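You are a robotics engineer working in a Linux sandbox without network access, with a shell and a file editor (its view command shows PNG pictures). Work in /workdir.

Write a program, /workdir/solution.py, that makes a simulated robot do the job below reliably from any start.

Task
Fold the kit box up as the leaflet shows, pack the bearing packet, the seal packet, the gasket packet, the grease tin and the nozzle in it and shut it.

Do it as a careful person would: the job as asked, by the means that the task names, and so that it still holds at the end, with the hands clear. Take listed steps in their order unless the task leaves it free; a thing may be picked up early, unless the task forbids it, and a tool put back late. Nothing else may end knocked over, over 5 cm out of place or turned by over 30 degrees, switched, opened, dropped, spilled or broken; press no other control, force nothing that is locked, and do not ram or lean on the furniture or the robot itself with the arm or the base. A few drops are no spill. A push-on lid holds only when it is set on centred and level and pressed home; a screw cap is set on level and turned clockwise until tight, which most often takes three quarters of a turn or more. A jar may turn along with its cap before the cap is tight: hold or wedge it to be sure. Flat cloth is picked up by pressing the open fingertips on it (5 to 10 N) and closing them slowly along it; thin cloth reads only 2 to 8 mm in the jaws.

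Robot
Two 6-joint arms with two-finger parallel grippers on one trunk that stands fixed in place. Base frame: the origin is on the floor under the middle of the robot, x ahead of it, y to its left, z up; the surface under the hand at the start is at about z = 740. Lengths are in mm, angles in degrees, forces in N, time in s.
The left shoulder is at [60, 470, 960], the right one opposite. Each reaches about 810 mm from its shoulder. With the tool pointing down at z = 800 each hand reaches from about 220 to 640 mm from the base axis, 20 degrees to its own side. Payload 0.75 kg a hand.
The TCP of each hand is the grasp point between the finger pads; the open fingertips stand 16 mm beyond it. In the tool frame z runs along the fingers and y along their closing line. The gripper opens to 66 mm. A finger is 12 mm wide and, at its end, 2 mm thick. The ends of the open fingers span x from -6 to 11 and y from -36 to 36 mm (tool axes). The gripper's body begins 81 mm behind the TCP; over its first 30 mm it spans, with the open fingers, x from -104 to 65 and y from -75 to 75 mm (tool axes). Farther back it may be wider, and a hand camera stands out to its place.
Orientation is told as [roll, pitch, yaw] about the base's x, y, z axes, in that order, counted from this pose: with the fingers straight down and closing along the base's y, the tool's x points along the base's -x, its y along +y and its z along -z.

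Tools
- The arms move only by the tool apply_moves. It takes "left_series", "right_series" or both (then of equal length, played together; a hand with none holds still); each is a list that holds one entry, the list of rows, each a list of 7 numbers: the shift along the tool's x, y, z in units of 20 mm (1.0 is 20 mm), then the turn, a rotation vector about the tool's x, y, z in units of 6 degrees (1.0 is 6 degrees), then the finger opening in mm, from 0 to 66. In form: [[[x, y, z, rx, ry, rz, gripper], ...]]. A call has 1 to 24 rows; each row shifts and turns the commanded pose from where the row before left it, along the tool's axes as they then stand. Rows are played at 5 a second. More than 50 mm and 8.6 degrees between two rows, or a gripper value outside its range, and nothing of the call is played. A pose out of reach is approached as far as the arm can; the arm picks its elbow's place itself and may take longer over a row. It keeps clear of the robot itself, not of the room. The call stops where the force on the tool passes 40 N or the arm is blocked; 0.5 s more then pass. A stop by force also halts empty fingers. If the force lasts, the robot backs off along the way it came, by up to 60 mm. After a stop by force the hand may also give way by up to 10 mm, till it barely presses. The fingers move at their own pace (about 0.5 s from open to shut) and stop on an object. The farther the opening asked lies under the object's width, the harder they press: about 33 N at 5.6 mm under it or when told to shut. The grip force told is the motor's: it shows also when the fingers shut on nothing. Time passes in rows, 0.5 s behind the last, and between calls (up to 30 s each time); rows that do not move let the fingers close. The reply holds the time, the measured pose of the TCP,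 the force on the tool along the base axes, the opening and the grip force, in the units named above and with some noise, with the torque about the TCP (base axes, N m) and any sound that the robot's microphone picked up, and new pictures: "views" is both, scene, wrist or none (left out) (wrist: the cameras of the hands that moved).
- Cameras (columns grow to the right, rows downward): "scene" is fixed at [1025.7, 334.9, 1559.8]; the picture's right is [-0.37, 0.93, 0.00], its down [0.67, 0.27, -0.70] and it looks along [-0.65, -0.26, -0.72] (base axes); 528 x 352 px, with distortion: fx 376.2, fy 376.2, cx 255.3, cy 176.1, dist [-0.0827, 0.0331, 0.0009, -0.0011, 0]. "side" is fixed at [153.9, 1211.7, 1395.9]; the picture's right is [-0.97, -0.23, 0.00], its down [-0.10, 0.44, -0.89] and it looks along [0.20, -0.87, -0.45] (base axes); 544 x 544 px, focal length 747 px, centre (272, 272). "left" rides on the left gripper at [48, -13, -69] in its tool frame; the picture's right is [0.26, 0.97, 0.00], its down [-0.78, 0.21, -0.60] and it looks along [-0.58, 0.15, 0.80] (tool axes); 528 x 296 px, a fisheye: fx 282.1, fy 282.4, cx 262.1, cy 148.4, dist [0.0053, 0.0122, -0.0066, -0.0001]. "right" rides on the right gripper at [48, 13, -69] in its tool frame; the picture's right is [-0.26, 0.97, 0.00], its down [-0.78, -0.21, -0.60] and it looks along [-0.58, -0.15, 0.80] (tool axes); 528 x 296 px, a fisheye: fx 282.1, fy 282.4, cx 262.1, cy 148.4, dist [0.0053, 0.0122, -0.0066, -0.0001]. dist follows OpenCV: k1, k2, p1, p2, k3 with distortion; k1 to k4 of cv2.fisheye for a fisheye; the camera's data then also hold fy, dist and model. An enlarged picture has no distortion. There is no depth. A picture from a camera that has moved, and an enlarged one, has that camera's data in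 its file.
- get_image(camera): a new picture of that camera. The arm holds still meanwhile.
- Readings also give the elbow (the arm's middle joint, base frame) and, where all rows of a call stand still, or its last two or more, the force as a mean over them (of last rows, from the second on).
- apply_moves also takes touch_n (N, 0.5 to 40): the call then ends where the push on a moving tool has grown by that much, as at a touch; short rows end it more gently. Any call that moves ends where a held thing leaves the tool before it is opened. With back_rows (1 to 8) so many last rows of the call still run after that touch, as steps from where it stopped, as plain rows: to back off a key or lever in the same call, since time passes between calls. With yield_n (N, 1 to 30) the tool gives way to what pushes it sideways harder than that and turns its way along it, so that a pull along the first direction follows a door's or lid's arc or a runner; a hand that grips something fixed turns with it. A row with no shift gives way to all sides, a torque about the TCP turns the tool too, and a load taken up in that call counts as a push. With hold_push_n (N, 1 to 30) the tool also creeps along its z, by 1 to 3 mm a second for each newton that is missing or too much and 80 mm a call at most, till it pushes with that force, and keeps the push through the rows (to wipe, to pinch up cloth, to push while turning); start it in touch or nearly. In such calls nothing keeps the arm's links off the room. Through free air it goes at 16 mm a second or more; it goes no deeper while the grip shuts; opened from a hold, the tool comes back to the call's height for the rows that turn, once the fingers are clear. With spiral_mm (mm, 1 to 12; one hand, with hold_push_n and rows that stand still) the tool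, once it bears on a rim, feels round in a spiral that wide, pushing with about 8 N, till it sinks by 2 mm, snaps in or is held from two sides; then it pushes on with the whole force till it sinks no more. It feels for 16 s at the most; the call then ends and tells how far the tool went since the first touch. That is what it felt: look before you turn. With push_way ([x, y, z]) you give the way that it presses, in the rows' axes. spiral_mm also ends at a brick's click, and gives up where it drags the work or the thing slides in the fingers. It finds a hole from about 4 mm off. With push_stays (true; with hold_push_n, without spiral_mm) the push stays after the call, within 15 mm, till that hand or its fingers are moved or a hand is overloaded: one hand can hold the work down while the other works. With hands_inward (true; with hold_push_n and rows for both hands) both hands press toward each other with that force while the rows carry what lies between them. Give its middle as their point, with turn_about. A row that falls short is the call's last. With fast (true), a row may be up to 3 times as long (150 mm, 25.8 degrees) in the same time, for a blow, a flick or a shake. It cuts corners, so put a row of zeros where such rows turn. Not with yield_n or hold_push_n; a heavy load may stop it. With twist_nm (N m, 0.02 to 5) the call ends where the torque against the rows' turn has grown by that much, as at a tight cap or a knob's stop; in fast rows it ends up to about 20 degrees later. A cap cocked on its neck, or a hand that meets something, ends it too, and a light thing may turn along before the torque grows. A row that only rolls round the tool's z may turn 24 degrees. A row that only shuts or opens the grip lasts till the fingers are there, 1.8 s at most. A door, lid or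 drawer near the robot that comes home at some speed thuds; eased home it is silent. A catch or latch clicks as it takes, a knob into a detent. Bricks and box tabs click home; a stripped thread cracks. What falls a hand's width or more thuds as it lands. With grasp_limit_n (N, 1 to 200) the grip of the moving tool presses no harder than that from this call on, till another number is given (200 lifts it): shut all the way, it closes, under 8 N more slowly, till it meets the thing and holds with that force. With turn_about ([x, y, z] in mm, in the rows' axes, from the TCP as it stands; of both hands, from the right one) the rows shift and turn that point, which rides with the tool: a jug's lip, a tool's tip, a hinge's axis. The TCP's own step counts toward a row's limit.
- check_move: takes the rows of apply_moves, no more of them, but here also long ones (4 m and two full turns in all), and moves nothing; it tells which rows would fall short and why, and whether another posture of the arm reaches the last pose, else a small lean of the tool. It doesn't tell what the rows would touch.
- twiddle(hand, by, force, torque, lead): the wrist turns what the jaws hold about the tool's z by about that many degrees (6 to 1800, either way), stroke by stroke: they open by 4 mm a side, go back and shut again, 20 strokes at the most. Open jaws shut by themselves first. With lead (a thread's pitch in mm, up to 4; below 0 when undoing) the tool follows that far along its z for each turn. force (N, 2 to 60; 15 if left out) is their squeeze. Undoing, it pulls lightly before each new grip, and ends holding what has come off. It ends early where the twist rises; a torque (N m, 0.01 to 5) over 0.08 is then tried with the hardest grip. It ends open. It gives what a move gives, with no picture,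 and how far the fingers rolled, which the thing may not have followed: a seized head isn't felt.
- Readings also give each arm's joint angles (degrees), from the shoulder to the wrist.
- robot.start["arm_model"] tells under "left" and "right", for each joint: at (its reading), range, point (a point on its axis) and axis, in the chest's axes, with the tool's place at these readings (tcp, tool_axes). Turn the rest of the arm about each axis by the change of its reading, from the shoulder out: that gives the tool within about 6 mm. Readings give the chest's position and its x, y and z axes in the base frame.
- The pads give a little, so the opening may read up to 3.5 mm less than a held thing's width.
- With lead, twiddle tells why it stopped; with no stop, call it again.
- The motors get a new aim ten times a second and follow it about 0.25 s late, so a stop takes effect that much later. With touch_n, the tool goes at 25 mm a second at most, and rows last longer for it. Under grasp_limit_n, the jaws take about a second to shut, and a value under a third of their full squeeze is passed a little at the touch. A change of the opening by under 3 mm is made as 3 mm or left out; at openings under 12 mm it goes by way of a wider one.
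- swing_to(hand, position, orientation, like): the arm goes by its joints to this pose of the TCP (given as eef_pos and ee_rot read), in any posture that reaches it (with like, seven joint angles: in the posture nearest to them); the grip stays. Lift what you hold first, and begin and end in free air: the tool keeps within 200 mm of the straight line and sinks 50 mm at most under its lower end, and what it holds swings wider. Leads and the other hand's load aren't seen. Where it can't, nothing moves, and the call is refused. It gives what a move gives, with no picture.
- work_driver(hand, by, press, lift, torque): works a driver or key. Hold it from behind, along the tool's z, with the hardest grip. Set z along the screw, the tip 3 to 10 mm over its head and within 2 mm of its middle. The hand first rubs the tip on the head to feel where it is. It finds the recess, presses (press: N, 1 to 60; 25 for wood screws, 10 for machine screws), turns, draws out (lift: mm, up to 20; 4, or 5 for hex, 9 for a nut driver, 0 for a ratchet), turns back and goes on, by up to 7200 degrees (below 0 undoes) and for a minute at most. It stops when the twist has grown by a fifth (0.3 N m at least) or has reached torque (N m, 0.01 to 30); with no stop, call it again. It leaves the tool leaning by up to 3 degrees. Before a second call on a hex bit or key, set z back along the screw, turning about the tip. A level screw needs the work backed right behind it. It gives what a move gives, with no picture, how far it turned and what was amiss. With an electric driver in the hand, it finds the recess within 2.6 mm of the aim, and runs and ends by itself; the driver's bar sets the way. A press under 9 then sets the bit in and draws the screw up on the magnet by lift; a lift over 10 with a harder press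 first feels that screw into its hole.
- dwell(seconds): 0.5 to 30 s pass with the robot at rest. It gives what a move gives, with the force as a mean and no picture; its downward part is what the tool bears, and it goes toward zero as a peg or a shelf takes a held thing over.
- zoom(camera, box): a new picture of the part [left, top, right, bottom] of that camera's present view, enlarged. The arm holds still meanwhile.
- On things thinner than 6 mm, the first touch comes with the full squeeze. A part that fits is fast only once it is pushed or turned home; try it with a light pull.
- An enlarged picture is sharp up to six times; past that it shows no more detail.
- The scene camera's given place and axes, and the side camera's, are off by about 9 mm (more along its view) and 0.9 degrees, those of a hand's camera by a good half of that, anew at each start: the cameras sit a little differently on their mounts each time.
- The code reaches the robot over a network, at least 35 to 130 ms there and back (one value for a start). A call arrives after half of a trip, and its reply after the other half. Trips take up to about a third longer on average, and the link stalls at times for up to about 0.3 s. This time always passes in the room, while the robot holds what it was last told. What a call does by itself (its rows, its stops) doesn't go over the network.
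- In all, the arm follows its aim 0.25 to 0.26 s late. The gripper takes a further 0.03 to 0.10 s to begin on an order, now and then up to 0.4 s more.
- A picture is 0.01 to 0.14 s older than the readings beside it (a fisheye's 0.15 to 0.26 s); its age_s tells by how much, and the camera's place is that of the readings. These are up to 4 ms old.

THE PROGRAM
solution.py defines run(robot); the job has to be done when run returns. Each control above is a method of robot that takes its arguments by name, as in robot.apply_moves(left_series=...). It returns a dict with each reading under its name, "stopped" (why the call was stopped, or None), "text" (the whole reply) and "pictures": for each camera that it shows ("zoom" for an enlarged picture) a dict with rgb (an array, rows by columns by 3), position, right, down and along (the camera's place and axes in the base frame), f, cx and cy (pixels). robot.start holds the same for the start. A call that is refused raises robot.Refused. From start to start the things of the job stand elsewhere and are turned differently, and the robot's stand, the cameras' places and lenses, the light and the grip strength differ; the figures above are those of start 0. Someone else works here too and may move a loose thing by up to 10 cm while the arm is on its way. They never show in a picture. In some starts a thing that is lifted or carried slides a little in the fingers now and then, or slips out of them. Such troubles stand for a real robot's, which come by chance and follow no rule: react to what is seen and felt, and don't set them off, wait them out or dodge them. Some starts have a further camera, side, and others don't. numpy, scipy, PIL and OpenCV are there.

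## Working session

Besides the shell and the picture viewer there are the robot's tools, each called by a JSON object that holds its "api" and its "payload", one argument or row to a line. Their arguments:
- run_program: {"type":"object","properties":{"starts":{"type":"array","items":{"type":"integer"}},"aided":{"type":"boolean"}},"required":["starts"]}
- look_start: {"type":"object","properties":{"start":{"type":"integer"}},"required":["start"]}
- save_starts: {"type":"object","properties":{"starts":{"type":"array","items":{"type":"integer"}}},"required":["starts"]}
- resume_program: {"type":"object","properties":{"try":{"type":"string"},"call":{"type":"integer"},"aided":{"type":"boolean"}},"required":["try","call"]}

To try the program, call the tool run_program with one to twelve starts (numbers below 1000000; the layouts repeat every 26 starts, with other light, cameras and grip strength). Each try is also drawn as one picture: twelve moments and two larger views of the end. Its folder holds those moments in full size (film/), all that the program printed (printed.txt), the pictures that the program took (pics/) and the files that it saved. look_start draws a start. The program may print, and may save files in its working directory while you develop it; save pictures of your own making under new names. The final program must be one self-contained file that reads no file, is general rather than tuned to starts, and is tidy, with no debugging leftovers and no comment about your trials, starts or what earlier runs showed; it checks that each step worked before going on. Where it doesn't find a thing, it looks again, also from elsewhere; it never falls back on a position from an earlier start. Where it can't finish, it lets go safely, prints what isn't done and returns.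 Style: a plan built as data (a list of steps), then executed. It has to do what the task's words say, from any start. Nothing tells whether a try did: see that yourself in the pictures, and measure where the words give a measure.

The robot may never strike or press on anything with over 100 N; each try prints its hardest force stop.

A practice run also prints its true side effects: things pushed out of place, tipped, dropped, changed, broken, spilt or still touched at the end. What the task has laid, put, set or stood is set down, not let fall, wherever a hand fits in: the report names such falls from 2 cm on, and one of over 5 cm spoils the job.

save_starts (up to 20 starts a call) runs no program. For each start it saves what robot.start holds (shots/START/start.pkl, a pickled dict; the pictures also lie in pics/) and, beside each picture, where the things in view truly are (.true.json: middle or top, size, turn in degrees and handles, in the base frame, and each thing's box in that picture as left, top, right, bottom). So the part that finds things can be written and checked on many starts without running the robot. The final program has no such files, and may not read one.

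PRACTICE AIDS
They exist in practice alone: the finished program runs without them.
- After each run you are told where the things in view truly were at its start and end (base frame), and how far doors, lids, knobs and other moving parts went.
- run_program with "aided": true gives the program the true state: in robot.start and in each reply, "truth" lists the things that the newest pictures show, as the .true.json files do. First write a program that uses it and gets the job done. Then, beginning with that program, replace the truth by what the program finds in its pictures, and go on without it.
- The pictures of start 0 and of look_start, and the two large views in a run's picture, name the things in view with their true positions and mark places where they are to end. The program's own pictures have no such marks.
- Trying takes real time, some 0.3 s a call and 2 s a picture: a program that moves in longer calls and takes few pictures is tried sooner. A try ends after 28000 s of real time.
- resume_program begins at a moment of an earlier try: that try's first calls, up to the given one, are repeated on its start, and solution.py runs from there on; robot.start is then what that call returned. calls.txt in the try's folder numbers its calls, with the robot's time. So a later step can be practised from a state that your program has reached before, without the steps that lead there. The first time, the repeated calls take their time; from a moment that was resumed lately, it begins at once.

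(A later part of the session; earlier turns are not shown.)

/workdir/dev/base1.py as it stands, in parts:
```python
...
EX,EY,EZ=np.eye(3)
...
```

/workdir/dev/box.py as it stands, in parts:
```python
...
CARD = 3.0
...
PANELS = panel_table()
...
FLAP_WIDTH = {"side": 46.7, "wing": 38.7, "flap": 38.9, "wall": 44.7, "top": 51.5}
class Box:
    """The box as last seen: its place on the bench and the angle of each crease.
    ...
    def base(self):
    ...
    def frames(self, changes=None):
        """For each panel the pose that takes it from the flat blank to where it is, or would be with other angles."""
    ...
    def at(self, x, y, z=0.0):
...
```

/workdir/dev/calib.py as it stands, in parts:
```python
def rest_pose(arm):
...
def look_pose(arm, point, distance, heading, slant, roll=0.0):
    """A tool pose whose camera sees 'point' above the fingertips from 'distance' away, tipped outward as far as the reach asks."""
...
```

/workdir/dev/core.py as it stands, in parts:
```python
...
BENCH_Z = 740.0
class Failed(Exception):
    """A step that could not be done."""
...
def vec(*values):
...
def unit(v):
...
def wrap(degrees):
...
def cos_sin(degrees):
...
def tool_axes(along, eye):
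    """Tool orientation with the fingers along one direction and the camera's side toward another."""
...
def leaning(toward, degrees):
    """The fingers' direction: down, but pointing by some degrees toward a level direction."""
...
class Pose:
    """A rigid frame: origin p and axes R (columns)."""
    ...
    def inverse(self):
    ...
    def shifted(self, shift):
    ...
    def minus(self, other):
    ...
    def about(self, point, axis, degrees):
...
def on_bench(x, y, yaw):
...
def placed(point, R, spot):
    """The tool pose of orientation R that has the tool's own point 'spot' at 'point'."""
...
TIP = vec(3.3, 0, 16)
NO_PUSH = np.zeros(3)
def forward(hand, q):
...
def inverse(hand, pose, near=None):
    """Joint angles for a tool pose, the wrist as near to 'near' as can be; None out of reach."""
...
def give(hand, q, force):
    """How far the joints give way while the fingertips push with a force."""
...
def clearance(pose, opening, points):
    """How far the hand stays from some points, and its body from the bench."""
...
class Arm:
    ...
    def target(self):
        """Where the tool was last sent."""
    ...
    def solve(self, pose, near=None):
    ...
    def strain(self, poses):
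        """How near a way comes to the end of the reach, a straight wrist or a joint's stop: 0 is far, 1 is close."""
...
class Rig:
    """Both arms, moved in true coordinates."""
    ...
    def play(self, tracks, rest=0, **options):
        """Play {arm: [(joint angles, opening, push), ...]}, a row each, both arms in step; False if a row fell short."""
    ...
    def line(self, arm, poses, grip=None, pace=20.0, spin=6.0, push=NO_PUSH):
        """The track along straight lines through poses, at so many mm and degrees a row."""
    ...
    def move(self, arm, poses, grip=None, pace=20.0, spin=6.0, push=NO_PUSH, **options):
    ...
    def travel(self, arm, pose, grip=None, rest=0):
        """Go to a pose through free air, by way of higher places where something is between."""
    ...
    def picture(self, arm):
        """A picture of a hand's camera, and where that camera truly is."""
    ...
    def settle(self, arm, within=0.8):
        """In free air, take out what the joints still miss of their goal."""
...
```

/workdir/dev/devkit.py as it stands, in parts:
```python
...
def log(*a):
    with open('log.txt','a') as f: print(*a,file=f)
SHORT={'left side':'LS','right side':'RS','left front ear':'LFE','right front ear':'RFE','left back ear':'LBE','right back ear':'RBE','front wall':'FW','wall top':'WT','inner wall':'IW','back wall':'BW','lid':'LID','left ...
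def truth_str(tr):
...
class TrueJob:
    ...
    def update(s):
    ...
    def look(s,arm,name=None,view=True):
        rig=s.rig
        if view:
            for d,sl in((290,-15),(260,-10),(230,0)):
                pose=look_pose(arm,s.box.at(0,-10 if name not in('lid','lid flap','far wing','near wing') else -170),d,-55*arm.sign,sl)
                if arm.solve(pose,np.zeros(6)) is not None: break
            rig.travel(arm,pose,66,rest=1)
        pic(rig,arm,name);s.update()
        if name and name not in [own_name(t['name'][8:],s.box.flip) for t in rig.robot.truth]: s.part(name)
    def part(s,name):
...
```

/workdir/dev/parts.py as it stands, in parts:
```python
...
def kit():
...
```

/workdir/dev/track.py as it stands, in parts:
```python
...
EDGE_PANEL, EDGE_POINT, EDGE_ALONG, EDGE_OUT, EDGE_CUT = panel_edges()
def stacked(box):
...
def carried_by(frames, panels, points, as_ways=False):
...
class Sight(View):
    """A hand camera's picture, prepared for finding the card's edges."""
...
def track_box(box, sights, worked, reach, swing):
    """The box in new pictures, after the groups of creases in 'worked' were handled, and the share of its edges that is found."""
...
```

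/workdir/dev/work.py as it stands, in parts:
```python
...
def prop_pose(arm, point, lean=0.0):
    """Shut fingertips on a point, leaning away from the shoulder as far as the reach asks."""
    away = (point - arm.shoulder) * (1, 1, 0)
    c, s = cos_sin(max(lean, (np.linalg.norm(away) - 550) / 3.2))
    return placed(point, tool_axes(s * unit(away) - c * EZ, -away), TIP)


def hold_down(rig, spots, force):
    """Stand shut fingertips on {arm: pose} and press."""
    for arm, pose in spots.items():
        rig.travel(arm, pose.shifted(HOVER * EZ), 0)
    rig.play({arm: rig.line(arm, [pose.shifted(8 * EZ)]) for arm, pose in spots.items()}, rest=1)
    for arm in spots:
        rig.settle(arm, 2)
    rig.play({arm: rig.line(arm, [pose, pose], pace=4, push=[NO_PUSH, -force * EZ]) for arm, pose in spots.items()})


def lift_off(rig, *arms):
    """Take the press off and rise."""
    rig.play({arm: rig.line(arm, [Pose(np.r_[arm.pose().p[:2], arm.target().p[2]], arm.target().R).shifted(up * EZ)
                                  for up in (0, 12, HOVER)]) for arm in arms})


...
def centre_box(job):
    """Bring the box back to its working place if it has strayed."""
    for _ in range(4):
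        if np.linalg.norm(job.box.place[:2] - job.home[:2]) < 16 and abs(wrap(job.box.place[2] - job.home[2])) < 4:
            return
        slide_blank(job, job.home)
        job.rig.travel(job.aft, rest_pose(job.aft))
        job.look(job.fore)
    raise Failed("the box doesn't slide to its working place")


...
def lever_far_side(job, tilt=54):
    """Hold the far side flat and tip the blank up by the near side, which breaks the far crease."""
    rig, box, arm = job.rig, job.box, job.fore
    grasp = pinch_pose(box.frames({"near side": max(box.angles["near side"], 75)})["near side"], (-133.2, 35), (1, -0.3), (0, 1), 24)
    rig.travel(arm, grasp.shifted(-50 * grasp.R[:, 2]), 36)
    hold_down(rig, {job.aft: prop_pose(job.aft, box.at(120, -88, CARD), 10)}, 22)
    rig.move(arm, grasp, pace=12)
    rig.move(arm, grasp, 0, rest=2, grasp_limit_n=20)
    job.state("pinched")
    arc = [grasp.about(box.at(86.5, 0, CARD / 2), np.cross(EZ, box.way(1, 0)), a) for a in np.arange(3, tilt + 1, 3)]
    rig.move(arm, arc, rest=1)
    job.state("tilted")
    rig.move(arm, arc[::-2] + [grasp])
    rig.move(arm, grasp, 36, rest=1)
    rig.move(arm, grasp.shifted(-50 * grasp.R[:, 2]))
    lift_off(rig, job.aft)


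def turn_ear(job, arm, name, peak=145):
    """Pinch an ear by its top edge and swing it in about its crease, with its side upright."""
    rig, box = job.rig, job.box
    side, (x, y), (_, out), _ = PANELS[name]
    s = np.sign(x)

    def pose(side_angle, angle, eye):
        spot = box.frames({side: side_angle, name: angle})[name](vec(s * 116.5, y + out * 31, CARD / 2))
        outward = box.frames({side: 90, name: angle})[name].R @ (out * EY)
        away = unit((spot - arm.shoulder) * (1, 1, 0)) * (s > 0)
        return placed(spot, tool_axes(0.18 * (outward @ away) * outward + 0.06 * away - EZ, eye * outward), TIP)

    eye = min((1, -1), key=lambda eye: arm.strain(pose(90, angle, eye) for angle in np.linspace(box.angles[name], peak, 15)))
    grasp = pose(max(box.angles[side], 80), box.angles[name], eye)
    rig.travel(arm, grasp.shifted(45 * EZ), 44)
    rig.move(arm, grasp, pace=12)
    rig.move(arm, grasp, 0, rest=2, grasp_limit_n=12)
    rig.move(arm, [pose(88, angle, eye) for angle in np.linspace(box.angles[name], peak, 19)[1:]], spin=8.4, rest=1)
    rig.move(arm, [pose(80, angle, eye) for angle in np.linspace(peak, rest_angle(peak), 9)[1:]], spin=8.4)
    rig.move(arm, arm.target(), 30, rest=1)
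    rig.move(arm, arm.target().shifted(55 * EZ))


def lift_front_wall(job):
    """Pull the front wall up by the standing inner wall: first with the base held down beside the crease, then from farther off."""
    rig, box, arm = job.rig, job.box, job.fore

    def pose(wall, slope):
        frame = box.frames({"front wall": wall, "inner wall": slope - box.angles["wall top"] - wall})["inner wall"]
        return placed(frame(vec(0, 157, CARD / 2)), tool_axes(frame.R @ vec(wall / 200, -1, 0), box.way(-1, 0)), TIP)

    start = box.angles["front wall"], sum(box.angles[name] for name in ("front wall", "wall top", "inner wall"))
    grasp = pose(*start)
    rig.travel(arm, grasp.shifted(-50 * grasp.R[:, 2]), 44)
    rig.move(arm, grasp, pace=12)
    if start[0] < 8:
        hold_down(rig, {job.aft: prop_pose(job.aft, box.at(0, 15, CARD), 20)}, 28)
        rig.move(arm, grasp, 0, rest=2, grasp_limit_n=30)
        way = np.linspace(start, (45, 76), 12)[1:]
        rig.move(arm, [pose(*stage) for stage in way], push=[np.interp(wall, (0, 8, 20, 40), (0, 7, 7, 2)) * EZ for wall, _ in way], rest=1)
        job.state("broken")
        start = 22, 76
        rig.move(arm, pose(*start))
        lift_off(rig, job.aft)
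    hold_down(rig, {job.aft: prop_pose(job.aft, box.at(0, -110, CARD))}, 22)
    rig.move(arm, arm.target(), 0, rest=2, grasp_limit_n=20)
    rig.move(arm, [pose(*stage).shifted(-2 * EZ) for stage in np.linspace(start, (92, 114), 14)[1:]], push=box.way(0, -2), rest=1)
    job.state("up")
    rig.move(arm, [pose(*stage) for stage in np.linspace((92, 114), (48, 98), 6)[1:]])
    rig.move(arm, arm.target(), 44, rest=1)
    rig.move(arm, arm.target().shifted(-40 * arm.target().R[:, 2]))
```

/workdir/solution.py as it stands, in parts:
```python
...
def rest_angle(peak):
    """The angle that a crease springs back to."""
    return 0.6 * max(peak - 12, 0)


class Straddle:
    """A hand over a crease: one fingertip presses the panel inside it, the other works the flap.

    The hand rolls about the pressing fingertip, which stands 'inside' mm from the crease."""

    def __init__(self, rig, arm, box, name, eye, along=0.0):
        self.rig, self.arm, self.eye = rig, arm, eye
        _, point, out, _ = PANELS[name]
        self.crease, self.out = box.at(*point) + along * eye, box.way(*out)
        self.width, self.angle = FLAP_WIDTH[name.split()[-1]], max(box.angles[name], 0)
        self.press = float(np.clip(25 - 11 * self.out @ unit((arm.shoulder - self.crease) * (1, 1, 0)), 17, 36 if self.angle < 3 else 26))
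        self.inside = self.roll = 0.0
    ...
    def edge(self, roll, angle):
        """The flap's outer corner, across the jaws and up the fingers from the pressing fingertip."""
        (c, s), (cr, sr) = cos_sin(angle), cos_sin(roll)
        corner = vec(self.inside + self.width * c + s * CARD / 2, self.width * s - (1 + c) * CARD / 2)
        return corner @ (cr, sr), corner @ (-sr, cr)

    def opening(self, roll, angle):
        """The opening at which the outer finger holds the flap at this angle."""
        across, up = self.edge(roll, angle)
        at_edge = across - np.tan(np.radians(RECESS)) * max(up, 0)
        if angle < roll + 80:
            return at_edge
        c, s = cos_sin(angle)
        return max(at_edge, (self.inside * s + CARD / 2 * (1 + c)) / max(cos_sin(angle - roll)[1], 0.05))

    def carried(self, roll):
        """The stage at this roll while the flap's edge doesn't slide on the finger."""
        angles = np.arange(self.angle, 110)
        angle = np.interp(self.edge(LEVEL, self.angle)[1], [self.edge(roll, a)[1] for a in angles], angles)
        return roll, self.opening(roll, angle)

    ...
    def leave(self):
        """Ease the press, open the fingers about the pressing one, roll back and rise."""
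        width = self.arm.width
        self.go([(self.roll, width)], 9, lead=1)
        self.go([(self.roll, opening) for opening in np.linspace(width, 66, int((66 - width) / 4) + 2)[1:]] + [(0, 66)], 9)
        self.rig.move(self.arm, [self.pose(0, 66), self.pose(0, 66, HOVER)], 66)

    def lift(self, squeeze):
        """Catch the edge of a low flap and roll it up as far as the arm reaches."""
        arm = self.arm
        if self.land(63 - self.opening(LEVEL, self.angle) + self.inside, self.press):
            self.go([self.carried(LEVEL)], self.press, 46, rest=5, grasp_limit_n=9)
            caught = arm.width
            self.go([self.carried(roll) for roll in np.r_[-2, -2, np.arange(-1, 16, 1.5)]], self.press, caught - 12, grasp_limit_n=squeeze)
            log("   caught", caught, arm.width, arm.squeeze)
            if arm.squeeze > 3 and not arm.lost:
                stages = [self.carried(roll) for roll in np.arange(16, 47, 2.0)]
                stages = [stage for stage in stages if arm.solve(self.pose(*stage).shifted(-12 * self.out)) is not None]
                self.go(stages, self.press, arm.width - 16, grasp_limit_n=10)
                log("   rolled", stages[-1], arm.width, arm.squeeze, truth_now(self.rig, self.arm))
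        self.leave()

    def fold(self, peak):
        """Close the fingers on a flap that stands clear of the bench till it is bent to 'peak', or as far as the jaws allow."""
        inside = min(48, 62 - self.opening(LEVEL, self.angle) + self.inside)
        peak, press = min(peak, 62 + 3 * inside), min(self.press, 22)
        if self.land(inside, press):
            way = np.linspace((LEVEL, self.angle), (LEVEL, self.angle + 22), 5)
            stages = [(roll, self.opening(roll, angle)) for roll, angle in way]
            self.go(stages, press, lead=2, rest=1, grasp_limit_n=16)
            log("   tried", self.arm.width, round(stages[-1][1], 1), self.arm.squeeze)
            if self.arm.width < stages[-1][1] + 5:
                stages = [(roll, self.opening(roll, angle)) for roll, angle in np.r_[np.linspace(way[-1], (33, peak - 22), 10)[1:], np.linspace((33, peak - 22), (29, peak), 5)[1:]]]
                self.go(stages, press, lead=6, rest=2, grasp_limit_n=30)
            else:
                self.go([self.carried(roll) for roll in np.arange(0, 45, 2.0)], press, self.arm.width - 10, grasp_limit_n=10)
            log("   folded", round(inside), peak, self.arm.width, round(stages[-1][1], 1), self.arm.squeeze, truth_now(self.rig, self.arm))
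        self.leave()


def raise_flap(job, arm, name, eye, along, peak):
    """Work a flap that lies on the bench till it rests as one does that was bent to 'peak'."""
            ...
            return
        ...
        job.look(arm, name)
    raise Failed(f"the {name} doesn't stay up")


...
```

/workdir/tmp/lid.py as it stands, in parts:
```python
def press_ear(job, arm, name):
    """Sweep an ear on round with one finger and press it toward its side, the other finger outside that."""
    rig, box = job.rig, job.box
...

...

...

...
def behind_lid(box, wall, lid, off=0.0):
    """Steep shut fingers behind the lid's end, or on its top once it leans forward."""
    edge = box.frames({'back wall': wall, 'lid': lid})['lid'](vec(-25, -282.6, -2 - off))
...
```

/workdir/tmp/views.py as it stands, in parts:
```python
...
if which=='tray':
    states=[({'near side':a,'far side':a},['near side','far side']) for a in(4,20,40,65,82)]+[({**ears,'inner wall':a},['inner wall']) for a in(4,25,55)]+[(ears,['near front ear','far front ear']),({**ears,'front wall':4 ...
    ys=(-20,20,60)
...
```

```bash
cd /workdir; cp dev/fold.py old/fold_aided.py; cp dev/work.py old/work_aided.py; cp dev/devkit.py old/devkit_aided.py; rm dev/work.py dev/base0.py dev/base1.py dev/flat.py
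cat > dev/job.py <<'EOF'


# ---------------------------------------------------------------- the job's state

HOME_X = 400.0
HOVER = 75.0
CREASE_PAIRS = [("front wall", "inner wall"), ("back wall", "lid")]


class Job:
    """The robot, and what it knows of the box and the parts.

    The fore arm is the one on the front wall's side, the aft arm the one on the lid's."""

    def __init__(self, robot):
        self.rig = Rig(robot, self.obstacles)
        self.parts = kit()
        self.surveys = []
        self.guesses = [{}]
        self.box = self.home = self.fore = self.aft = None

    def adopt(self, box):
        self.box, self.home = box, vec(HOME_X, 0, 90 - 90 * box.flip)
        self.fore, self.aft = self.rig.arms[::box.flip]

    def obstacles(self, but=None):
        """Points on the box's edges and on the parts."""
        points = [np.zeros((1, 3))] + [on_bench(*part.place)(part.outside) for part in self.parts.values()
                                       if part.place is not None and part is not but]
        return np.vstack(points + ([carried_by(stacked(self.box), EDGE_PANEL, EDGE_POINT)] if self.box else []))

    def make_way(self, arm):
        """Take the other hand to its rest, unless it is holding something down."""
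        other = self.fore if arm is self.aft else self.aft
        if not np.any(other.push) and np.linalg.norm(other.pose().p - rest_pose(other).p) > 30:
            self.rig.travel(other, rest_pose(other))

    def expect(self, *guesses):
        """Name the creases that are being worked, with the angles at which the next look may find them."""
        self.guesses = list(guesses)

    def look(self, arm, y=None):
        """Look at the box from two sides, and from farther off if it isn't where it was. Gives the pictures."""
        self.make_way(arm)
        y = (50 if arm is self.fore else -180) if y is None else y
        distance = 310 + max(self.obstacles()[:, 2].max() - BENCH_Z - 70, 0)
        shots, best = [], (None, 0.0)
        for views, reach, swing in ((((10, -5), (-45, -135)), 55, 9), (((-10, -70),), 130, 30)):
            poses = [look_pose(arm, self.box.at(x, y), distance + reach - 55, heading, -20) for x, heading in views]
            for pose in sorted(poses, key=lambda pose: np.linalg.norm(pose.minus(arm.target())[3:])):
                self.rig.travel(arm, pose, 66, rest=1)
                shots.append((*self.rig.picture(arm), arm.fingers))
            sights = [Sight(*shot) for shot in shots]
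            for guess in self.guesses:
                pairs = [pair for pair in CREASE_PAIRS if pair[0] in guess]
                worked = pairs + [(name,) for name in guess if name not in sum(pairs, ("wall top",))]
                found = track_box(Box(self.box.place, {**self.box.angles, **guess}), sights, worked, reach, swing)
                best = max(best, found, key=lambda entry: entry[1])
            if best[1] > 0.72:
                break
        log_look(self, arm, best, len(shots))  # dev
        if best[1] < 0.55:
            raise Failed("the box can't be made out")
        self.box.place, self.box.angles, self.guesses = best[0].place, best[0].angles, [{}]
        return shots

    def free_hands(self):
        """Let go of whatever is held, back both hands out the way their fingers point, and take them to their rests."""
        for arm in sorted(self.rig.arms, key=lambda arm: np.linalg.norm(arm.push)):
            for _ in range(3):
                try:
                    here = arm.pose()
                    if clearance(here, arm.width, self.obstacles()) < 30 or here(TIP)[2] < BENCH_Z + 60:
                        opening = min(arm.width + 12, 66) if arm.width > 1.5 else arm.grip
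                        self.rig.move(arm, here.shifted(-2 * here.R[:, 2]), opening, rest=2)
                        self.rig.move(arm, here.shifted(-55 * here.R[:, 2] + 10 * EZ), pace=12)
                    self.rig.travel(arm, rest_pose(arm))
                    break
                except (Failed, self.rig.robot.Refused):
                    continue
EOF
cat > dev/fold.py <<'EOF'


# ---------------------------------------------------------------- holding and sliding the box

PROPS = [((0, 30), (0, -200)), ((0, 100), (60, -140)), ((0, 100), (-60, -140)), ((-40, 60), (-60, -180))]


def rest_angle(peak):
    """The angle that a crease springs back to."""
    return 0.6 * max(peak - 12, 0)


def prop_pose(arm, point, lean=0.0):
    """Shut fingertips on a point, leaning away from the shoulder as far as the reach asks."""
    lean = max(lean, (np.linalg.norm(point[:2] - arm.shoulder[:2]) - 550) / 3.2)
    return placed(point, tool_axes(leaning(arm.away(point), lean), -arm.away(point)), TIP)


def stand_pose(box, point, toward, lean):
    """Shut fingertips on a point of the box, pointing toward its front (1) or back (-1), the camera on the robot's side."""
    return placed(box.at(*point), tool_axes(leaning(box.way(0, toward), lean), box.way(-1, 0)), TIP)


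def hold_down(rig, spots, force):
    """Stand shut fingertips on {arm: pose} and press."""
    for arm, pose in spots.items():
        rig.travel(arm, pose.shifted(HOVER * EZ), 0)
    rig.play({arm: rig.line(arm, [pose.shifted(8 * EZ)]) for arm, pose in spots.items()}, rest=1)
    for arm in spots:
        rig.settle(arm, 2)
    rig.play({arm: rig.line(arm, [pose, pose], pace=4, push=[NO_PUSH, -force * EZ]) for arm, pose in spots.items()})


def lift_off(rig, *arms):
    """Take the press off and rise."""
    rig.play({arm: rig.line(arm, [Pose(np.r_[arm.pose().p[:2], arm.target().p[2] + up], arm.target().R) for up in (0, 12, HOVER)])
              for arm in arms})


def way_home(job):
    """The box at each stage of its way to the working place."""
    step = np.r_[job.home[:2] - job.box.place[:2], wrap(job.home[2] - job.box.place[2])]
    count = int(max(np.linalg.norm(step[:2]), 4 * abs(step[2])) / 8) + 2
    return [Box(job.box.place + step * i / count) for i in range(count + 1)]


def slide_box(job):
    """Slide the box to its working place under the fingertips of both hands."""
    rig, boxes = job.rig, way_home(job)

    def awkwardness(spots):
        tips = [(arm, box.at(*spot)) for arm, spot in zip((job.fore, job.aft), spots) for box in boxes]
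        return max(max(np.linalg.norm(tip[:2] - arm.shoulder[:2]) - 660, 5 * (285 - tip[0]), 0) for arm, tip in tips)

    spots = min(PROPS if job.box.angles["front wall"] < 5 else PROPS[::3], key=awkwardness)
    ways = {arm: [prop_pose(arm, box.at(*spot, CARD)) for box in boxes] for arm, spot in zip((job.fore, job.aft), spots)}
    job.make_way(job.fore)
    hold_down(rig, {arm: way[0] for arm, way in ways.items()}, 9)
    tracks = {}
    for arm, way in ways.items():
        pushes = [3 * unit(b(TIP) - a(TIP) + 1e-6) - 9 * EZ for a, b in zip(way, way[1:])]
        tracks[arm] = [rig.line(arm, [pose], push=push)[-1] for pose, push in zip(way, pushes[:1] + pushes)]
    rig.play(tracks, rest=1)
    job.box.place = job.home.copy()
    lift_off(rig, *ways)


def centre_box(job, arm=None):
    """Bring the box to its working place if it has strayed."""
    for _ in range(4):
        if np.linalg.norm(job.box.place[:2] - job.home[:2]) < 16 and abs(wrap(job.box.place[2] - job.home[2])) < 4:
            return
        slide_box(job)
        job.look(arm or job.fore)
    raise Failed("the box doesn't slide to its working place")


# ---------------------------------------------------------------- folding a flap that lies on the bench

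RECESS = 5.8
LEVEL = -2.7
SQUEEZES = [11, 18, 30, 24, 30, 30, 14, 30]
STANCES = {"near side": ((0, 1), 50), "far side": ((0, 1), 45), "inner wall": ((-1, 0), 0), "lid flap": ((-1, 0), 0),
           "near wing": ((0, -1), 0), "far wing": ((0, -1), 0)}


class Straddle:
    """A hand over a crease: one fingertip presses the panel inside it, the other works the flap.

    The hand rolls about the pressing fingertip, which stands 'inside' mm from the crease."""

    def __init__(self, rig, arm, box, name):
        (_, point, out, _), (eye, along) = PANELS[name], STANCES[name]
        self.rig, self.arm, self.eye, self.out = rig, arm, box.way(*eye), box.way(*out)
        self.crease = box.at(*point) + along * self.eye
        self.width, self.angle = FLAP_WIDTH[name.split()[-1]], max(box.angles[name], 0)
        self.press = float(np.clip(25 + 11 * self.out @ arm.away(self.crease), 17, 36 if self.angle < 5 else 26))
        self.inside = 0.0
        for self.slant in range(0, 25, 4):
            ends = [self.pose(LEVEL, 66).shifted(-5 * self.out), self.pose(38, 40).shifted(-(15 + self.angle / 2) * self.out)]
            if arm.strain(ends) < 0.7:
                break

    def pose(self, roll, opening, height=CARD):
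        c, s = cos_sin(roll)
        tip = self.crease - self.inside * self.out + height * EZ
        axes = tool_axes(leaning(self.out, roll) - np.tan(np.radians(self.slant)) * self.eye, self.eye)
        return placed(tip + (c * self.out + s * EZ) * opening / 2, axes, TIP + (4.8 * EX if self.slant else 0))

    def edge(self, roll, angle):
        """The flap's outer corner, across the jaws and up the fingers from the pressing fingertip."""
        (c, s), (cr, sr) = cos_sin(angle), cos_sin(roll)
        corner = vec(self.inside + self.width * c + s * CARD / 2, self.width * s - (1 + c) * CARD / 2)
        return corner @ (cr, sr), corner @ (-sr, cr)

    def opening(self, roll, angle):
        """The opening at which the outer finger holds the flap at this angle."""
        across, up = self.edge(roll, angle)
        at_edge = across - np.tan(np.radians(RECESS)) * max(up, 0)
        if angle < roll + 80:
            return at_edge
        c, s = cos_sin(angle)
        return max(at_edge, (self.inside * s + CARD / 2 * (1 + c)) / max(cos_sin(angle - roll)[1], 0.05))

    def carried(self, roll):
        """The stage at this roll while the flap's edge doesn't slide on the finger."""
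        angles = np.arange(self.angle, 110)
        angle = np.interp(self.edge(LEVEL, self.angle)[1], [self.edge(roll, a)[1] for a in angles], angles)
        return roll, self.opening(roll, angle)

    def go(self, stages, press, grip=None, lead=0.0, **options):
        """Move through (roll, opening) stages; the fingers are told 'grip', or 'lead' mm less than the opening. False if cut short."""
        grips = [float(np.clip(opening - lead, 0, 66)) for _, opening in stages] if grip is None else grip
        track = self.rig.line(self.arm, [self.pose(*stage) for stage in stages], grips, pace=8, spin=4.5, push=-press * EZ)
        try:
            return self.rig.play({self.arm: track}, **options)
        except Stopped:
            return False

    def land(self, span, press):
        """Come down astride the flap, its edge 'span' mm from the pressing fingertip."""
        self.inside = min(span - self.opening(LEVEL, max(self.angle - 3, 0)), self.width + 1)
        self.rig.travel(self.arm, self.pose(0, 66, HOVER), 66)
        self.rig.move(self.arm, self.pose(LEVEL, 66, 10), 66)
        self.rig.settle(self.arm, 1.5)
        return self.go([(LEVEL, 66)], 0) and self.go([(LEVEL, 66)], press)

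    def leave(self):
        """Ease the press, open the fingers about the pressing one, roll back and rise."""
        width, along = self.arm.width, self.arm.target().R[:, 2]
        roll = np.degrees(np.arctan2(along @ self.out, -along[2]))
        self.go([(roll, width)], 9, lead=1)
        self.go([(roll, opening) for opening in np.linspace(width, 66, int((66 - width) / 4) + 2)[1:]] + [(0, 66)], 9)
        self.rig.move(self.arm, [self.pose(0, 66), self.pose(0, 66, HOVER)], 66)

    def lift(self, squeeze):
        """Catch the edge of a low flap and roll it up as far as the arm reaches."""
        arm = self.arm
        if self.land(63, self.press) and self.go([self.carried(LEVEL)], self.press, 46, rest=5, grasp_limit_n=9):
            caught = arm.width  # dev
            breaking = [self.carried(roll) for roll in np.r_[-2, -2, np.arange(-1, 16, 1.5)]]
            if self.go(breaking, self.press, arm.width - 12, grasp_limit_n=squeeze) and arm.squeeze > 3:
                stages = [self.carried(roll) for roll in np.arange(16, 47, 2.0)]
                stages = [stage for stage in stages if arm.solve(self.pose(*stage).shifted(-12 * self.out)) is not None]
                self.go(stages or breaking[-1:], self.press, arm.width - 16, grasp_limit_n=10)
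            log("   lift", squeeze, round(self.press), "caught", caught, "end", arm.width, arm.squeeze)  # dev
        self.leave()

    def fold(self, peak):
        """Close the fingers on a flap that stands clear of the bench till it is bent to 'peak', or as far as the jaws allow."""
        press = min(self.press, 22)
        if self.land(62, press):
            peak = min(peak, 62 + 3 * self.inside)
            way = np.linspace((LEVEL, self.angle), (LEVEL, self.angle + 22), 5)
            stages = [(roll, self.opening(roll, angle)) for roll, angle in way]
            if self.go(stages, press, lead=2, rest=1, grasp_limit_n=16):
                if self.arm.width < stages[-1][1] + 5:
                    way = np.r_[np.linspace(way[-1], (33, peak - 22), 10)[1:], np.linspace((33, peak - 22), (29, peak), 5)[1:]]
                    self.go([(roll, self.opening(roll, angle)) for roll, angle in way], press, lead=6, rest=2, grasp_limit_n=30)
                else:
                    self.go([self.carried(roll) for roll in np.arange(0, 45, 2.0)], press, self.arm.width - 10, grasp_limit_n=10)
            log("   fold", round(self.inside), round(peak), "end", self.arm.width, self.arm.squeeze)  # dev
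        self.leave()


def raise_flap(job, name, peak, enough):
    """Work a flap that lies on the bench, stroke by stroke, till it rests at 'enough' degrees."""
    arm, stalls = job.aft if PANELS[name][0] == "lid" else job.fore, 0
    for _ in range(10):
        before = job.box.angles[name]
        if before >= enough - 2 * min(stalls, 3):
            return
        centre_box(job, arm)
        job.make_way(arm)
        hand = Straddle(job.rig, arm, job.box, name)
        if before < 28:
            job.expect({name: before + 15})
            hand.lift(SQUEEZES[stalls % len(SQUEEZES)] if before < 8 else 12)
        else:
            job.expect({name: max(before, 65)})
            hand.fold(peak)
        job.look(arm)
        stalls += job.box.angles[name] < before + 5
    raise Failed(f"the {name} doesn't stay up")


def pinch(rig, arm, grasp, opening, squeeze, back=50):
    """Come in along the fingers and shut them on the card."""
    rig.travel(arm, grasp.shifted(-back * grasp.R[:, 2]), opening)
    rig.move(arm, grasp, pace=12)
    rig.move(arm, grasp, 0, rest=2, grasp_limit_n=squeeze)
    log("   pinch", arm.width, arm.squeeze)  # dev


def unpinch(rig, arm, opening, back=50):
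    here = arm.target()
    rig.move(arm, here, opening, rest=1)
    rig.move(arm, here.shifted(-back * here.R[:, 2]))


def break_far_crease(job):
    """Hold the far side flat and tip the blank up by the near side, which makes the far crease give."""
    rig, box, arm = job.rig, job.box, job.fore
    if box.angles["far side"] < 6:
        centre_box(job)
        frame = box.frames({"near side": max(box.angles["near side"], 75)})["near side"]
        along = frame.R @ unit(vec(1, -0.3, 0))
        grasp = placed(frame(vec(-133.2, 35, CARD / 2)) + 24 * along, tool_axes(along, frame.R @ EY), TIP)
        rig.travel(arm, grasp.shifted(-50 * along), 36)
        hold_down(rig, {job.aft: prop_pose(job.aft, box.at(120, -88, CARD), 10)}, 22)
        job.expect({"far side": 10, "near side": box.angles["near side"], "far wing": 10})
        pinch(rig, arm, grasp, 36, 20)
        arc = [grasp.about(box.at(86.5, 0, CARD / 2), np.cross(EZ, box.way(1, 0)), a) for a in np.arange(3, 55, 3)]
        rig.move(arm, arc, rest=1)
        rig.move(arm, arc[::-2] + [grasp])
        unpinch(rig, arm, 36)
        lift_off(rig, job.aft)
        job.look(arm)
    if box.angles["far side"] < 4:
        raise Failed("the far side's crease hasn't given")


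# ---------------------------------------------------------------- the ears

def turn_ear(job, arm, name, peak=150):
    """Pinch an ear by its top edge and swing it in about its crease, with its side upright."""
    rig, box = job.rig, job.box
    side, (x, y), (_, out), _ = PANELS[name]

    def pose(side_angle, angle, eye):
        spot = box.frames({side: side_angle, name: angle})[name](vec(np.sign(x) * 116.5, y + out * 31, CARD / 2))
        outward, away = box.frames({side: 90, name: angle})[name].R @ (out * EY), arm.away(spot) * (x > 0)
        return placed(spot, tool_axes(0.18 * (outward @ away) * outward + 0.06 * away - EZ, eye * outward), TIP)

    angles = np.linspace(box.angles[name], peak, 19)
    eye = min((1, -1), key=lambda eye: arm.strain(pose(90, angle, eye) for angle in angles))
    pinch(rig, arm, pose(max(box.angles[side], 80), angles[0], eye), 44, 12, 45)
    rig.move(arm, [pose(88, angle, eye) for angle in angles[1:]], spin=8.4, rest=1)
    rig.move(arm, [pose(80, angle, eye) for angle in np.linspace(peak, rest_angle(peak), 9)[1:]], spin=8.4)
    unpinch(rig, arm, 30, 55)


def press_ear(job, arm, name):
    """Sweep an ear on round with one finger and press it toward its side, the other finger outside that."""
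    rig, box = job.rig, job.box
    side, (x, y), (_, out), _ = PANELS[name]
    axes = tool_axes(box.way(0, -0.2 * out, -1), box.way(0, out))

    def stages(angles):
        c, s = cos_sin(angles)
        openings = np.maximum(34 * s + 9, 12.5)
        middles = np.sign(x) * (88 + 30 * cos_sin(box.angles[side])[0] + 5 * s - openings / 2)
        return [placed(box.at(*spot, 29), axes, TIP) for spot in zip(middles, y + out * (34 * c + 4))], list(openings)

    poses, openings = stages(np.linspace(box.angles[name] - 22, 174, 13))
    rig.travel(arm, poses[0].shifted(50 * EZ), openings[0])
    rig.move(arm, poses[0], pace=12)
    rig.move(arm, poses[1:], openings[1:], rest=3, grasp_limit_n=14)
    poses, openings = stages(np.linspace(159, 84, 6))
    rig.move(arm, poses + [poses[-1].shifted(55 * EZ)], openings + openings[-1:])


def fold_ears(job, end, enough):
    """Fold the two ears of one end in, while the other hand holds the box down."""
    arm, holder, spot = (job.fore, job.aft, -170) if end == "front" else (job.aft, job.fore, 150)
    box = job.box
    for turns in range(5):
        low = [name for name in (f"near {end} ear", f"far {end} ear") if box.angles[name] < enough - 3 * max(turns - 2, 0)]
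        if not low:
            return
        centre_box(job, arm)
        job.make_way(holder)
        hold_down(job.rig, {holder: prop_pose(holder, box.at(0, spot, CARD))}, 22)
        job.expect({name: 77 if box.angles[name] < 55 else 87 for name in low})
        for name in low:
            (turn_ear if box.angles[name] < 55 else press_ear)(job, arm, name)
        lift_off(job.rig, holder)
        job.look(arm, 50 if end == "front" else -70)
    raise Failed(f"the {end} ears don't stay in")


# ---------------------------------------------------------------- the front wall

FRONT = ("front wall", "wall top", "inner wall")
LOCKED = {"front wall": 89.5, "wall top": 86, "inner wall": 93}


def raise_front_wall(job):
    """Pull the front wall up by the standing inner wall: first with the base held down beside the crease, then from farther off."""
    rig, box, arm = job.rig, job.box, job.fore

    def pose(wall, slope):
        frame = box.frames({"front wall": wall, "inner wall": slope - box.angles["wall top"] - wall})["inner wall"]
        return placed(frame(vec(0, 157, CARD / 2)), tool_axes(frame.R @ vec(wall / 200, -1, 0), box.way(-1, 0)), TIP)

    if box.angles["front wall"] < 33:
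        centre_box(job)
        start = box.angles["front wall"], sum(box.angles[name] for name in FRONT)
        grasp = pose(*start)
        rig.travel(arm, grasp.shifted(-50 * grasp.R[:, 2]), 44)
        rig.move(arm, grasp, pace=12)
        job.expect({"front wall": 35, "inner wall": 52})
        if start[0] < 8:
            hold_down(rig, {job.aft: prop_pose(job.aft, box.at(0, 15, CARD), 20)}, 28)
            rig.move(arm, grasp, 0, rest=2, grasp_limit_n=30)
            way, start = np.linspace(start, (45, 76), 12)[1:], (22, 76)
            pulls = [np.interp(wall, (0, 8, 20, 40), (0, 7, 7, 2)) * EZ for wall, _ in way]
            rig.move(arm, [pose(*stage) for stage in way], push=pulls, rest=1)
            rig.move(arm, pose(*start))
            lift_off(rig, job.aft)
        hold_down(rig, {job.aft: prop_pose(job.aft, box.at(0, -110, CARD))}, 22)
        rig.move(arm, arm.target(), 0, rest=2, grasp_limit_n=20)
        rig.move(arm, [pose(*stage).shifted(-2 * EZ) for stage in np.linspace(start, (92, 114), 14)[1:]], push=box.way(0, -2), rest=1)
        rig.move(arm, [pose(*stage) for stage in np.linspace((92, 114), (48, 98), 6)[1:]])
        unpinch(rig, arm, 44, 40)
        lift_off(rig, job.aft)
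        job.look(arm)
    if box.angles["front wall"] < 30:
        raise Failed("the front wall doesn't stay up")


def roll_wall_over(job, x):
    """Push the inner wall over the ears with one finger, then close the other on the front wall and squeeze the two together."""
    rig, box, arm = job.rig, job.box, job.fore
    axes = tool_axes(-EZ, box.way(-1, 0))

    def pose(stage):
        tip = box.frames(dict(zip(FRONT, stage)))["inner wall"](vec(x, 167.3, 0))
        return placed(tip + box.way(0, stage[3] / 2), axes, TIP)

    last = [box.angles[name] for name in FRONT] + [66]
    rig.travel(arm, pose(last).shifted(box.way(0, 25, 45)), 66)
    rig.move(arm, pose(last).shifted(box.way(0, 25)))
    for stage, push in (((84, 6, 72, 66), (0, -1.2, -1)), ((86, 12, 100, 66), (0, 0, -4)), ((88, 25, 105, 36), (0, 0, -4)),
                        ((90, 55, 100, 24), (0, 0, -4))):
        way, last = np.linspace(last, stage, 9)[1:], stage
        rig.move(arm, [pose(each) for each in way], list(way[:, 3]), push=box.way(*push), rest=1, grasp_limit_n=30)
        trace(job, str(stage))  # dev
    for opening, height in ((22, 22), (16, 20), (11, 19), (9, 18)):
        rig.move(arm, placed(box.at(x, 83 - opening / 2, height), axes, TIP), opening - 7, pace=2, push=-6 * EZ, rest=2, grasp_limit_n=200)
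    trace(job, "squeezed")  # dev
    if not 6 < arm.width < 13:
        raise Failed("the inner wall hasn't come down over the ears")


def press_tabs_home(job):
    """Press on the doubled wall's top with one hand while the other squeezes and loosens it, till the tabs click."""
    rig, box, fore, aft = job.rig, job.box, job.fore, job.aft
    top = placed(box.at(-68, 76, 53), tool_axes(leaning(box.way(1, 0.35), 28), box.way(0.35, -1)), TIP)
    rig.travel(aft, top.shifted(box.way(-20, -40, 50)), 0)
    rig.move(aft, top.shifted(8 * EZ), pace=10)
    rig.settle(aft)
    hold, rig.heard = fore.pose().shifted(-EZ), ""
    rig.move(fore, hold, 15, rest=2, grasp_limit_n=5)
    rig.move(fore, hold, 0, rest=8, grasp_limit_n=5)
    for press in (32, 32, 35, 29, 35):
        try:
            rig.move(aft, top.shifted(-2 * EZ), pace=3, push=-14 * EZ, rest=2)
            rig.move(aft, top.shifted(-2 * EZ), push=-press * EZ, rest=4)
            trace(job, "pressed")  # dev
            for opening, squeeze in ((0, 30), (14, 5)):
                rig.move(fore, hold, opening, rest=5, grasp_limit_n=squeeze)
                trace(job, f"grip {opening}")  # dev
        except Stopped:
            pass
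        if "click" in rig.heard:
            break
    rig.move(aft, [aft.target(), top.shifted(15 * EZ)], rest=1)
    rig.move(fore, hold, 24, rest=2)
    lift_off(rig, fore, aft)


def lock_front_wall(job):
    """Fold the wall's top and the inner wall down over the ears, and lock the tabs in the base."""
    rig, box = job.rig, job.box
    tray = {"near side": 89, "far side": 89, "near front ear": 90, "far front ear": 90}
    outcomes = [{**LOCKED, **tray}, {"front wall": 50, "wall top": 25, "inner wall": 62, **{name: box.angles[name] for name in tray}}]
    if box.angles["front wall"] < 80:
        centre_box(job)
        job.make_way(job.aft)
        hold_down(rig, {job.aft: prop_pose(job.aft, box.at(0, -110, CARD))}, 22)
        job.expect(*outcomes)
        roll_wall_over(job, 45)
        lift_off(rig, job.aft)
        box.angles.update(tray, **dict(zip(FRONT, (91, 59, 121))))
        try:
            job.expect({})
            job.look(job.aft, -110)
        finally:
            job.expect(*outcomes)
        press_tabs_home(job)
        job.look(job.fore)
        if "click" not in rig.heard:
            raise Failed("the tabs haven't clicked")
    if box.angles["front wall"] < 80:
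        raise Failed("the front wall hasn't locked")
    box.angles.update(LOCKED)


# ---------------------------------------------------------------- the back wall and the lid

def behind_lid(box, wall, lid, off=0.0):
    """Steep shut fingers behind the lid's end, or on its top once it leans forward."""
    edge = box.frames({"back wall": wall, "lid": lid})["lid"](vec(-25, -282.6, -2 - off))
    c, s = cos_sin(max(wall + lid, 90))
    return stand_pose(box, box.base().inverse()(edge) + 28 * vec(0, c, -s), 1, 25)


def reach_behind(job):
    pose = behind_lid(job.box, job.box.angles["back wall"], job.box.angles["lid"])
    job.rig.travel(job.aft, pose.shifted(job.box.way(0, -30, 90)), 0)
    job.rig.move(job.aft, [pose.shifted(job.box.way(0, -30, -5)), pose])


def push_lid(job, *corners, **options):
    """Lead the lid from behind along straight lines through (back wall, lid) angles."""
    way = [stage for a, b in zip(corners, corners[1:]) for stage in np.linspace(a, b, int(np.abs(np.subtract(b, a)).sum() / 5.5) + 2)[1:]]
    job.rig.move(job.aft, [behind_lid(job.box, *stage) for stage in way], **options)


def raise_back_wall(job):
    """Hold the tray down, lift the lid by its near wing, then push it from behind till the back wall stands and the lid's crease gives."""
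    rig, box, arm = job.rig, job.box, job.aft

    def pose(wall, lid):
        frame = box.frames({"back wall": wall, "lid": lid})["near wing"]
        return placed(frame(vec(-100, -225, CARD / 2)), tool_axes(leaning(box.way(0, 1), 40 - 0.5 * (wall + lid)), box.way(0, -1)), TIP)

    if box.angles["back wall"] < 10:
        centre_box(job, arm)
    job.make_way(job.fore)
    hold_down(rig, {job.fore: stand_pose(box, (45, 40, CARD), -1, 20)}, 24)
    if box.angles["back wall"] < 20:
        job.expect({"back wall": 30, "lid": 0})
        pinch(rig, arm, pose(box.angles["back wall"], box.angles["lid"]), 36, 14, 55)
        pulls = [np.interp(i, (0, 1, 6), (1, 2.5, 0.7)) * EZ for i in range(13)]
        rig.move(arm, [pose(wall, 3) for wall in np.linspace(box.angles["back wall"], 66, 14)[1:]], push=pulls, rest=1)
        trace(job, "lifted")  # dev
        rig.move(arm, [pose(wall, 0) for wall in np.linspace(66, 33, 7)[1:]])
        unpinch(rig, arm, 30, 55)
        job.look(arm)
        if box.angles["back wall"] < 15:
            raise Failed("the back wall's crease hasn't given")
    job.expect({"back wall": 33, "lid": 9})
    reach_behind(job)
    push_lid(job, (box.angles["back wall"], box.angles["lid"]), (90, 0), rest=1)
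    push_lid(job, (90, 0), (90, 28), push=box.way(0, 2), rest=1)
    trace(job, "broken")  # dev
    push_lid(job, (90, 28), (90, 8), (44, 6))
    rig.move(arm, [arm.target().shifted(box.way(0, -25)), arm.target().shifted(box.way(0, -30, 60))])
    lift_off(rig, job.fore)
    job.look(arm)
    if box.angles["back wall"] < 20:
        raise Failed("the back wall doesn't stay up")


def is_shut(box):
    return box.angles["back wall"] > 83 and box.angles["back wall"] + box.angles["lid"] > 175


def shut_lid(job):
    """Bring the lid down from behind, tuck its flap in behind the front wall with the other hand, and press it home."""
    rig, box, fore, aft = job.rig, job.box, job.fore, job.aft
    if not is_shut(box):
        guard, rest = stand_pose(box, (20, 77, 51), -1, 52), (box.angles["back wall"], box.angles["lid"])
        job.make_way(fore)
        hold_down(rig, {fore: guard}, 6)
        job.expect({"back wall": 90, "lid": 90}, {"back wall": 75, "lid": 45}, {"back wall": 35, "lid": 15})
        reach_behind(job)
        push_lid(job, rest, (88, max(rest[1], 10)), (88, 58), rest=1)
        trace(job, "half")  # dev
        rig.move(fore, [guard, guard.shifted(box.way(0, 22, 22))])
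        push_lid(job, (88, 58), (88, 72.5), rest=1)
        rig.move(fore, guard.shifted(box.way(0, -13, 22)), pace=5, rest=1)
        trace(job, "tucked")  # dev
        push_lid(job, (88, 72.5), (88, 81), pace=8, rest=1)
        trace(job, "entered")  # dev
        rig.move(fore, guard.shifted(box.way(0, 40, 40)))
        for press in (3, 12):
            rig.move(aft, behind_lid(box, 90, 90, -2), pace=4, push=-press * EZ, rest=2)
        trace(job, "home")  # dev
        lift_off(rig, aft)
        box.angles.update(job.guesses[0])
        job.look(fore, 0)
    if not is_shut(box):
        raise Failed("the lid isn't shut")
EOF
```

```text
(no output)
```

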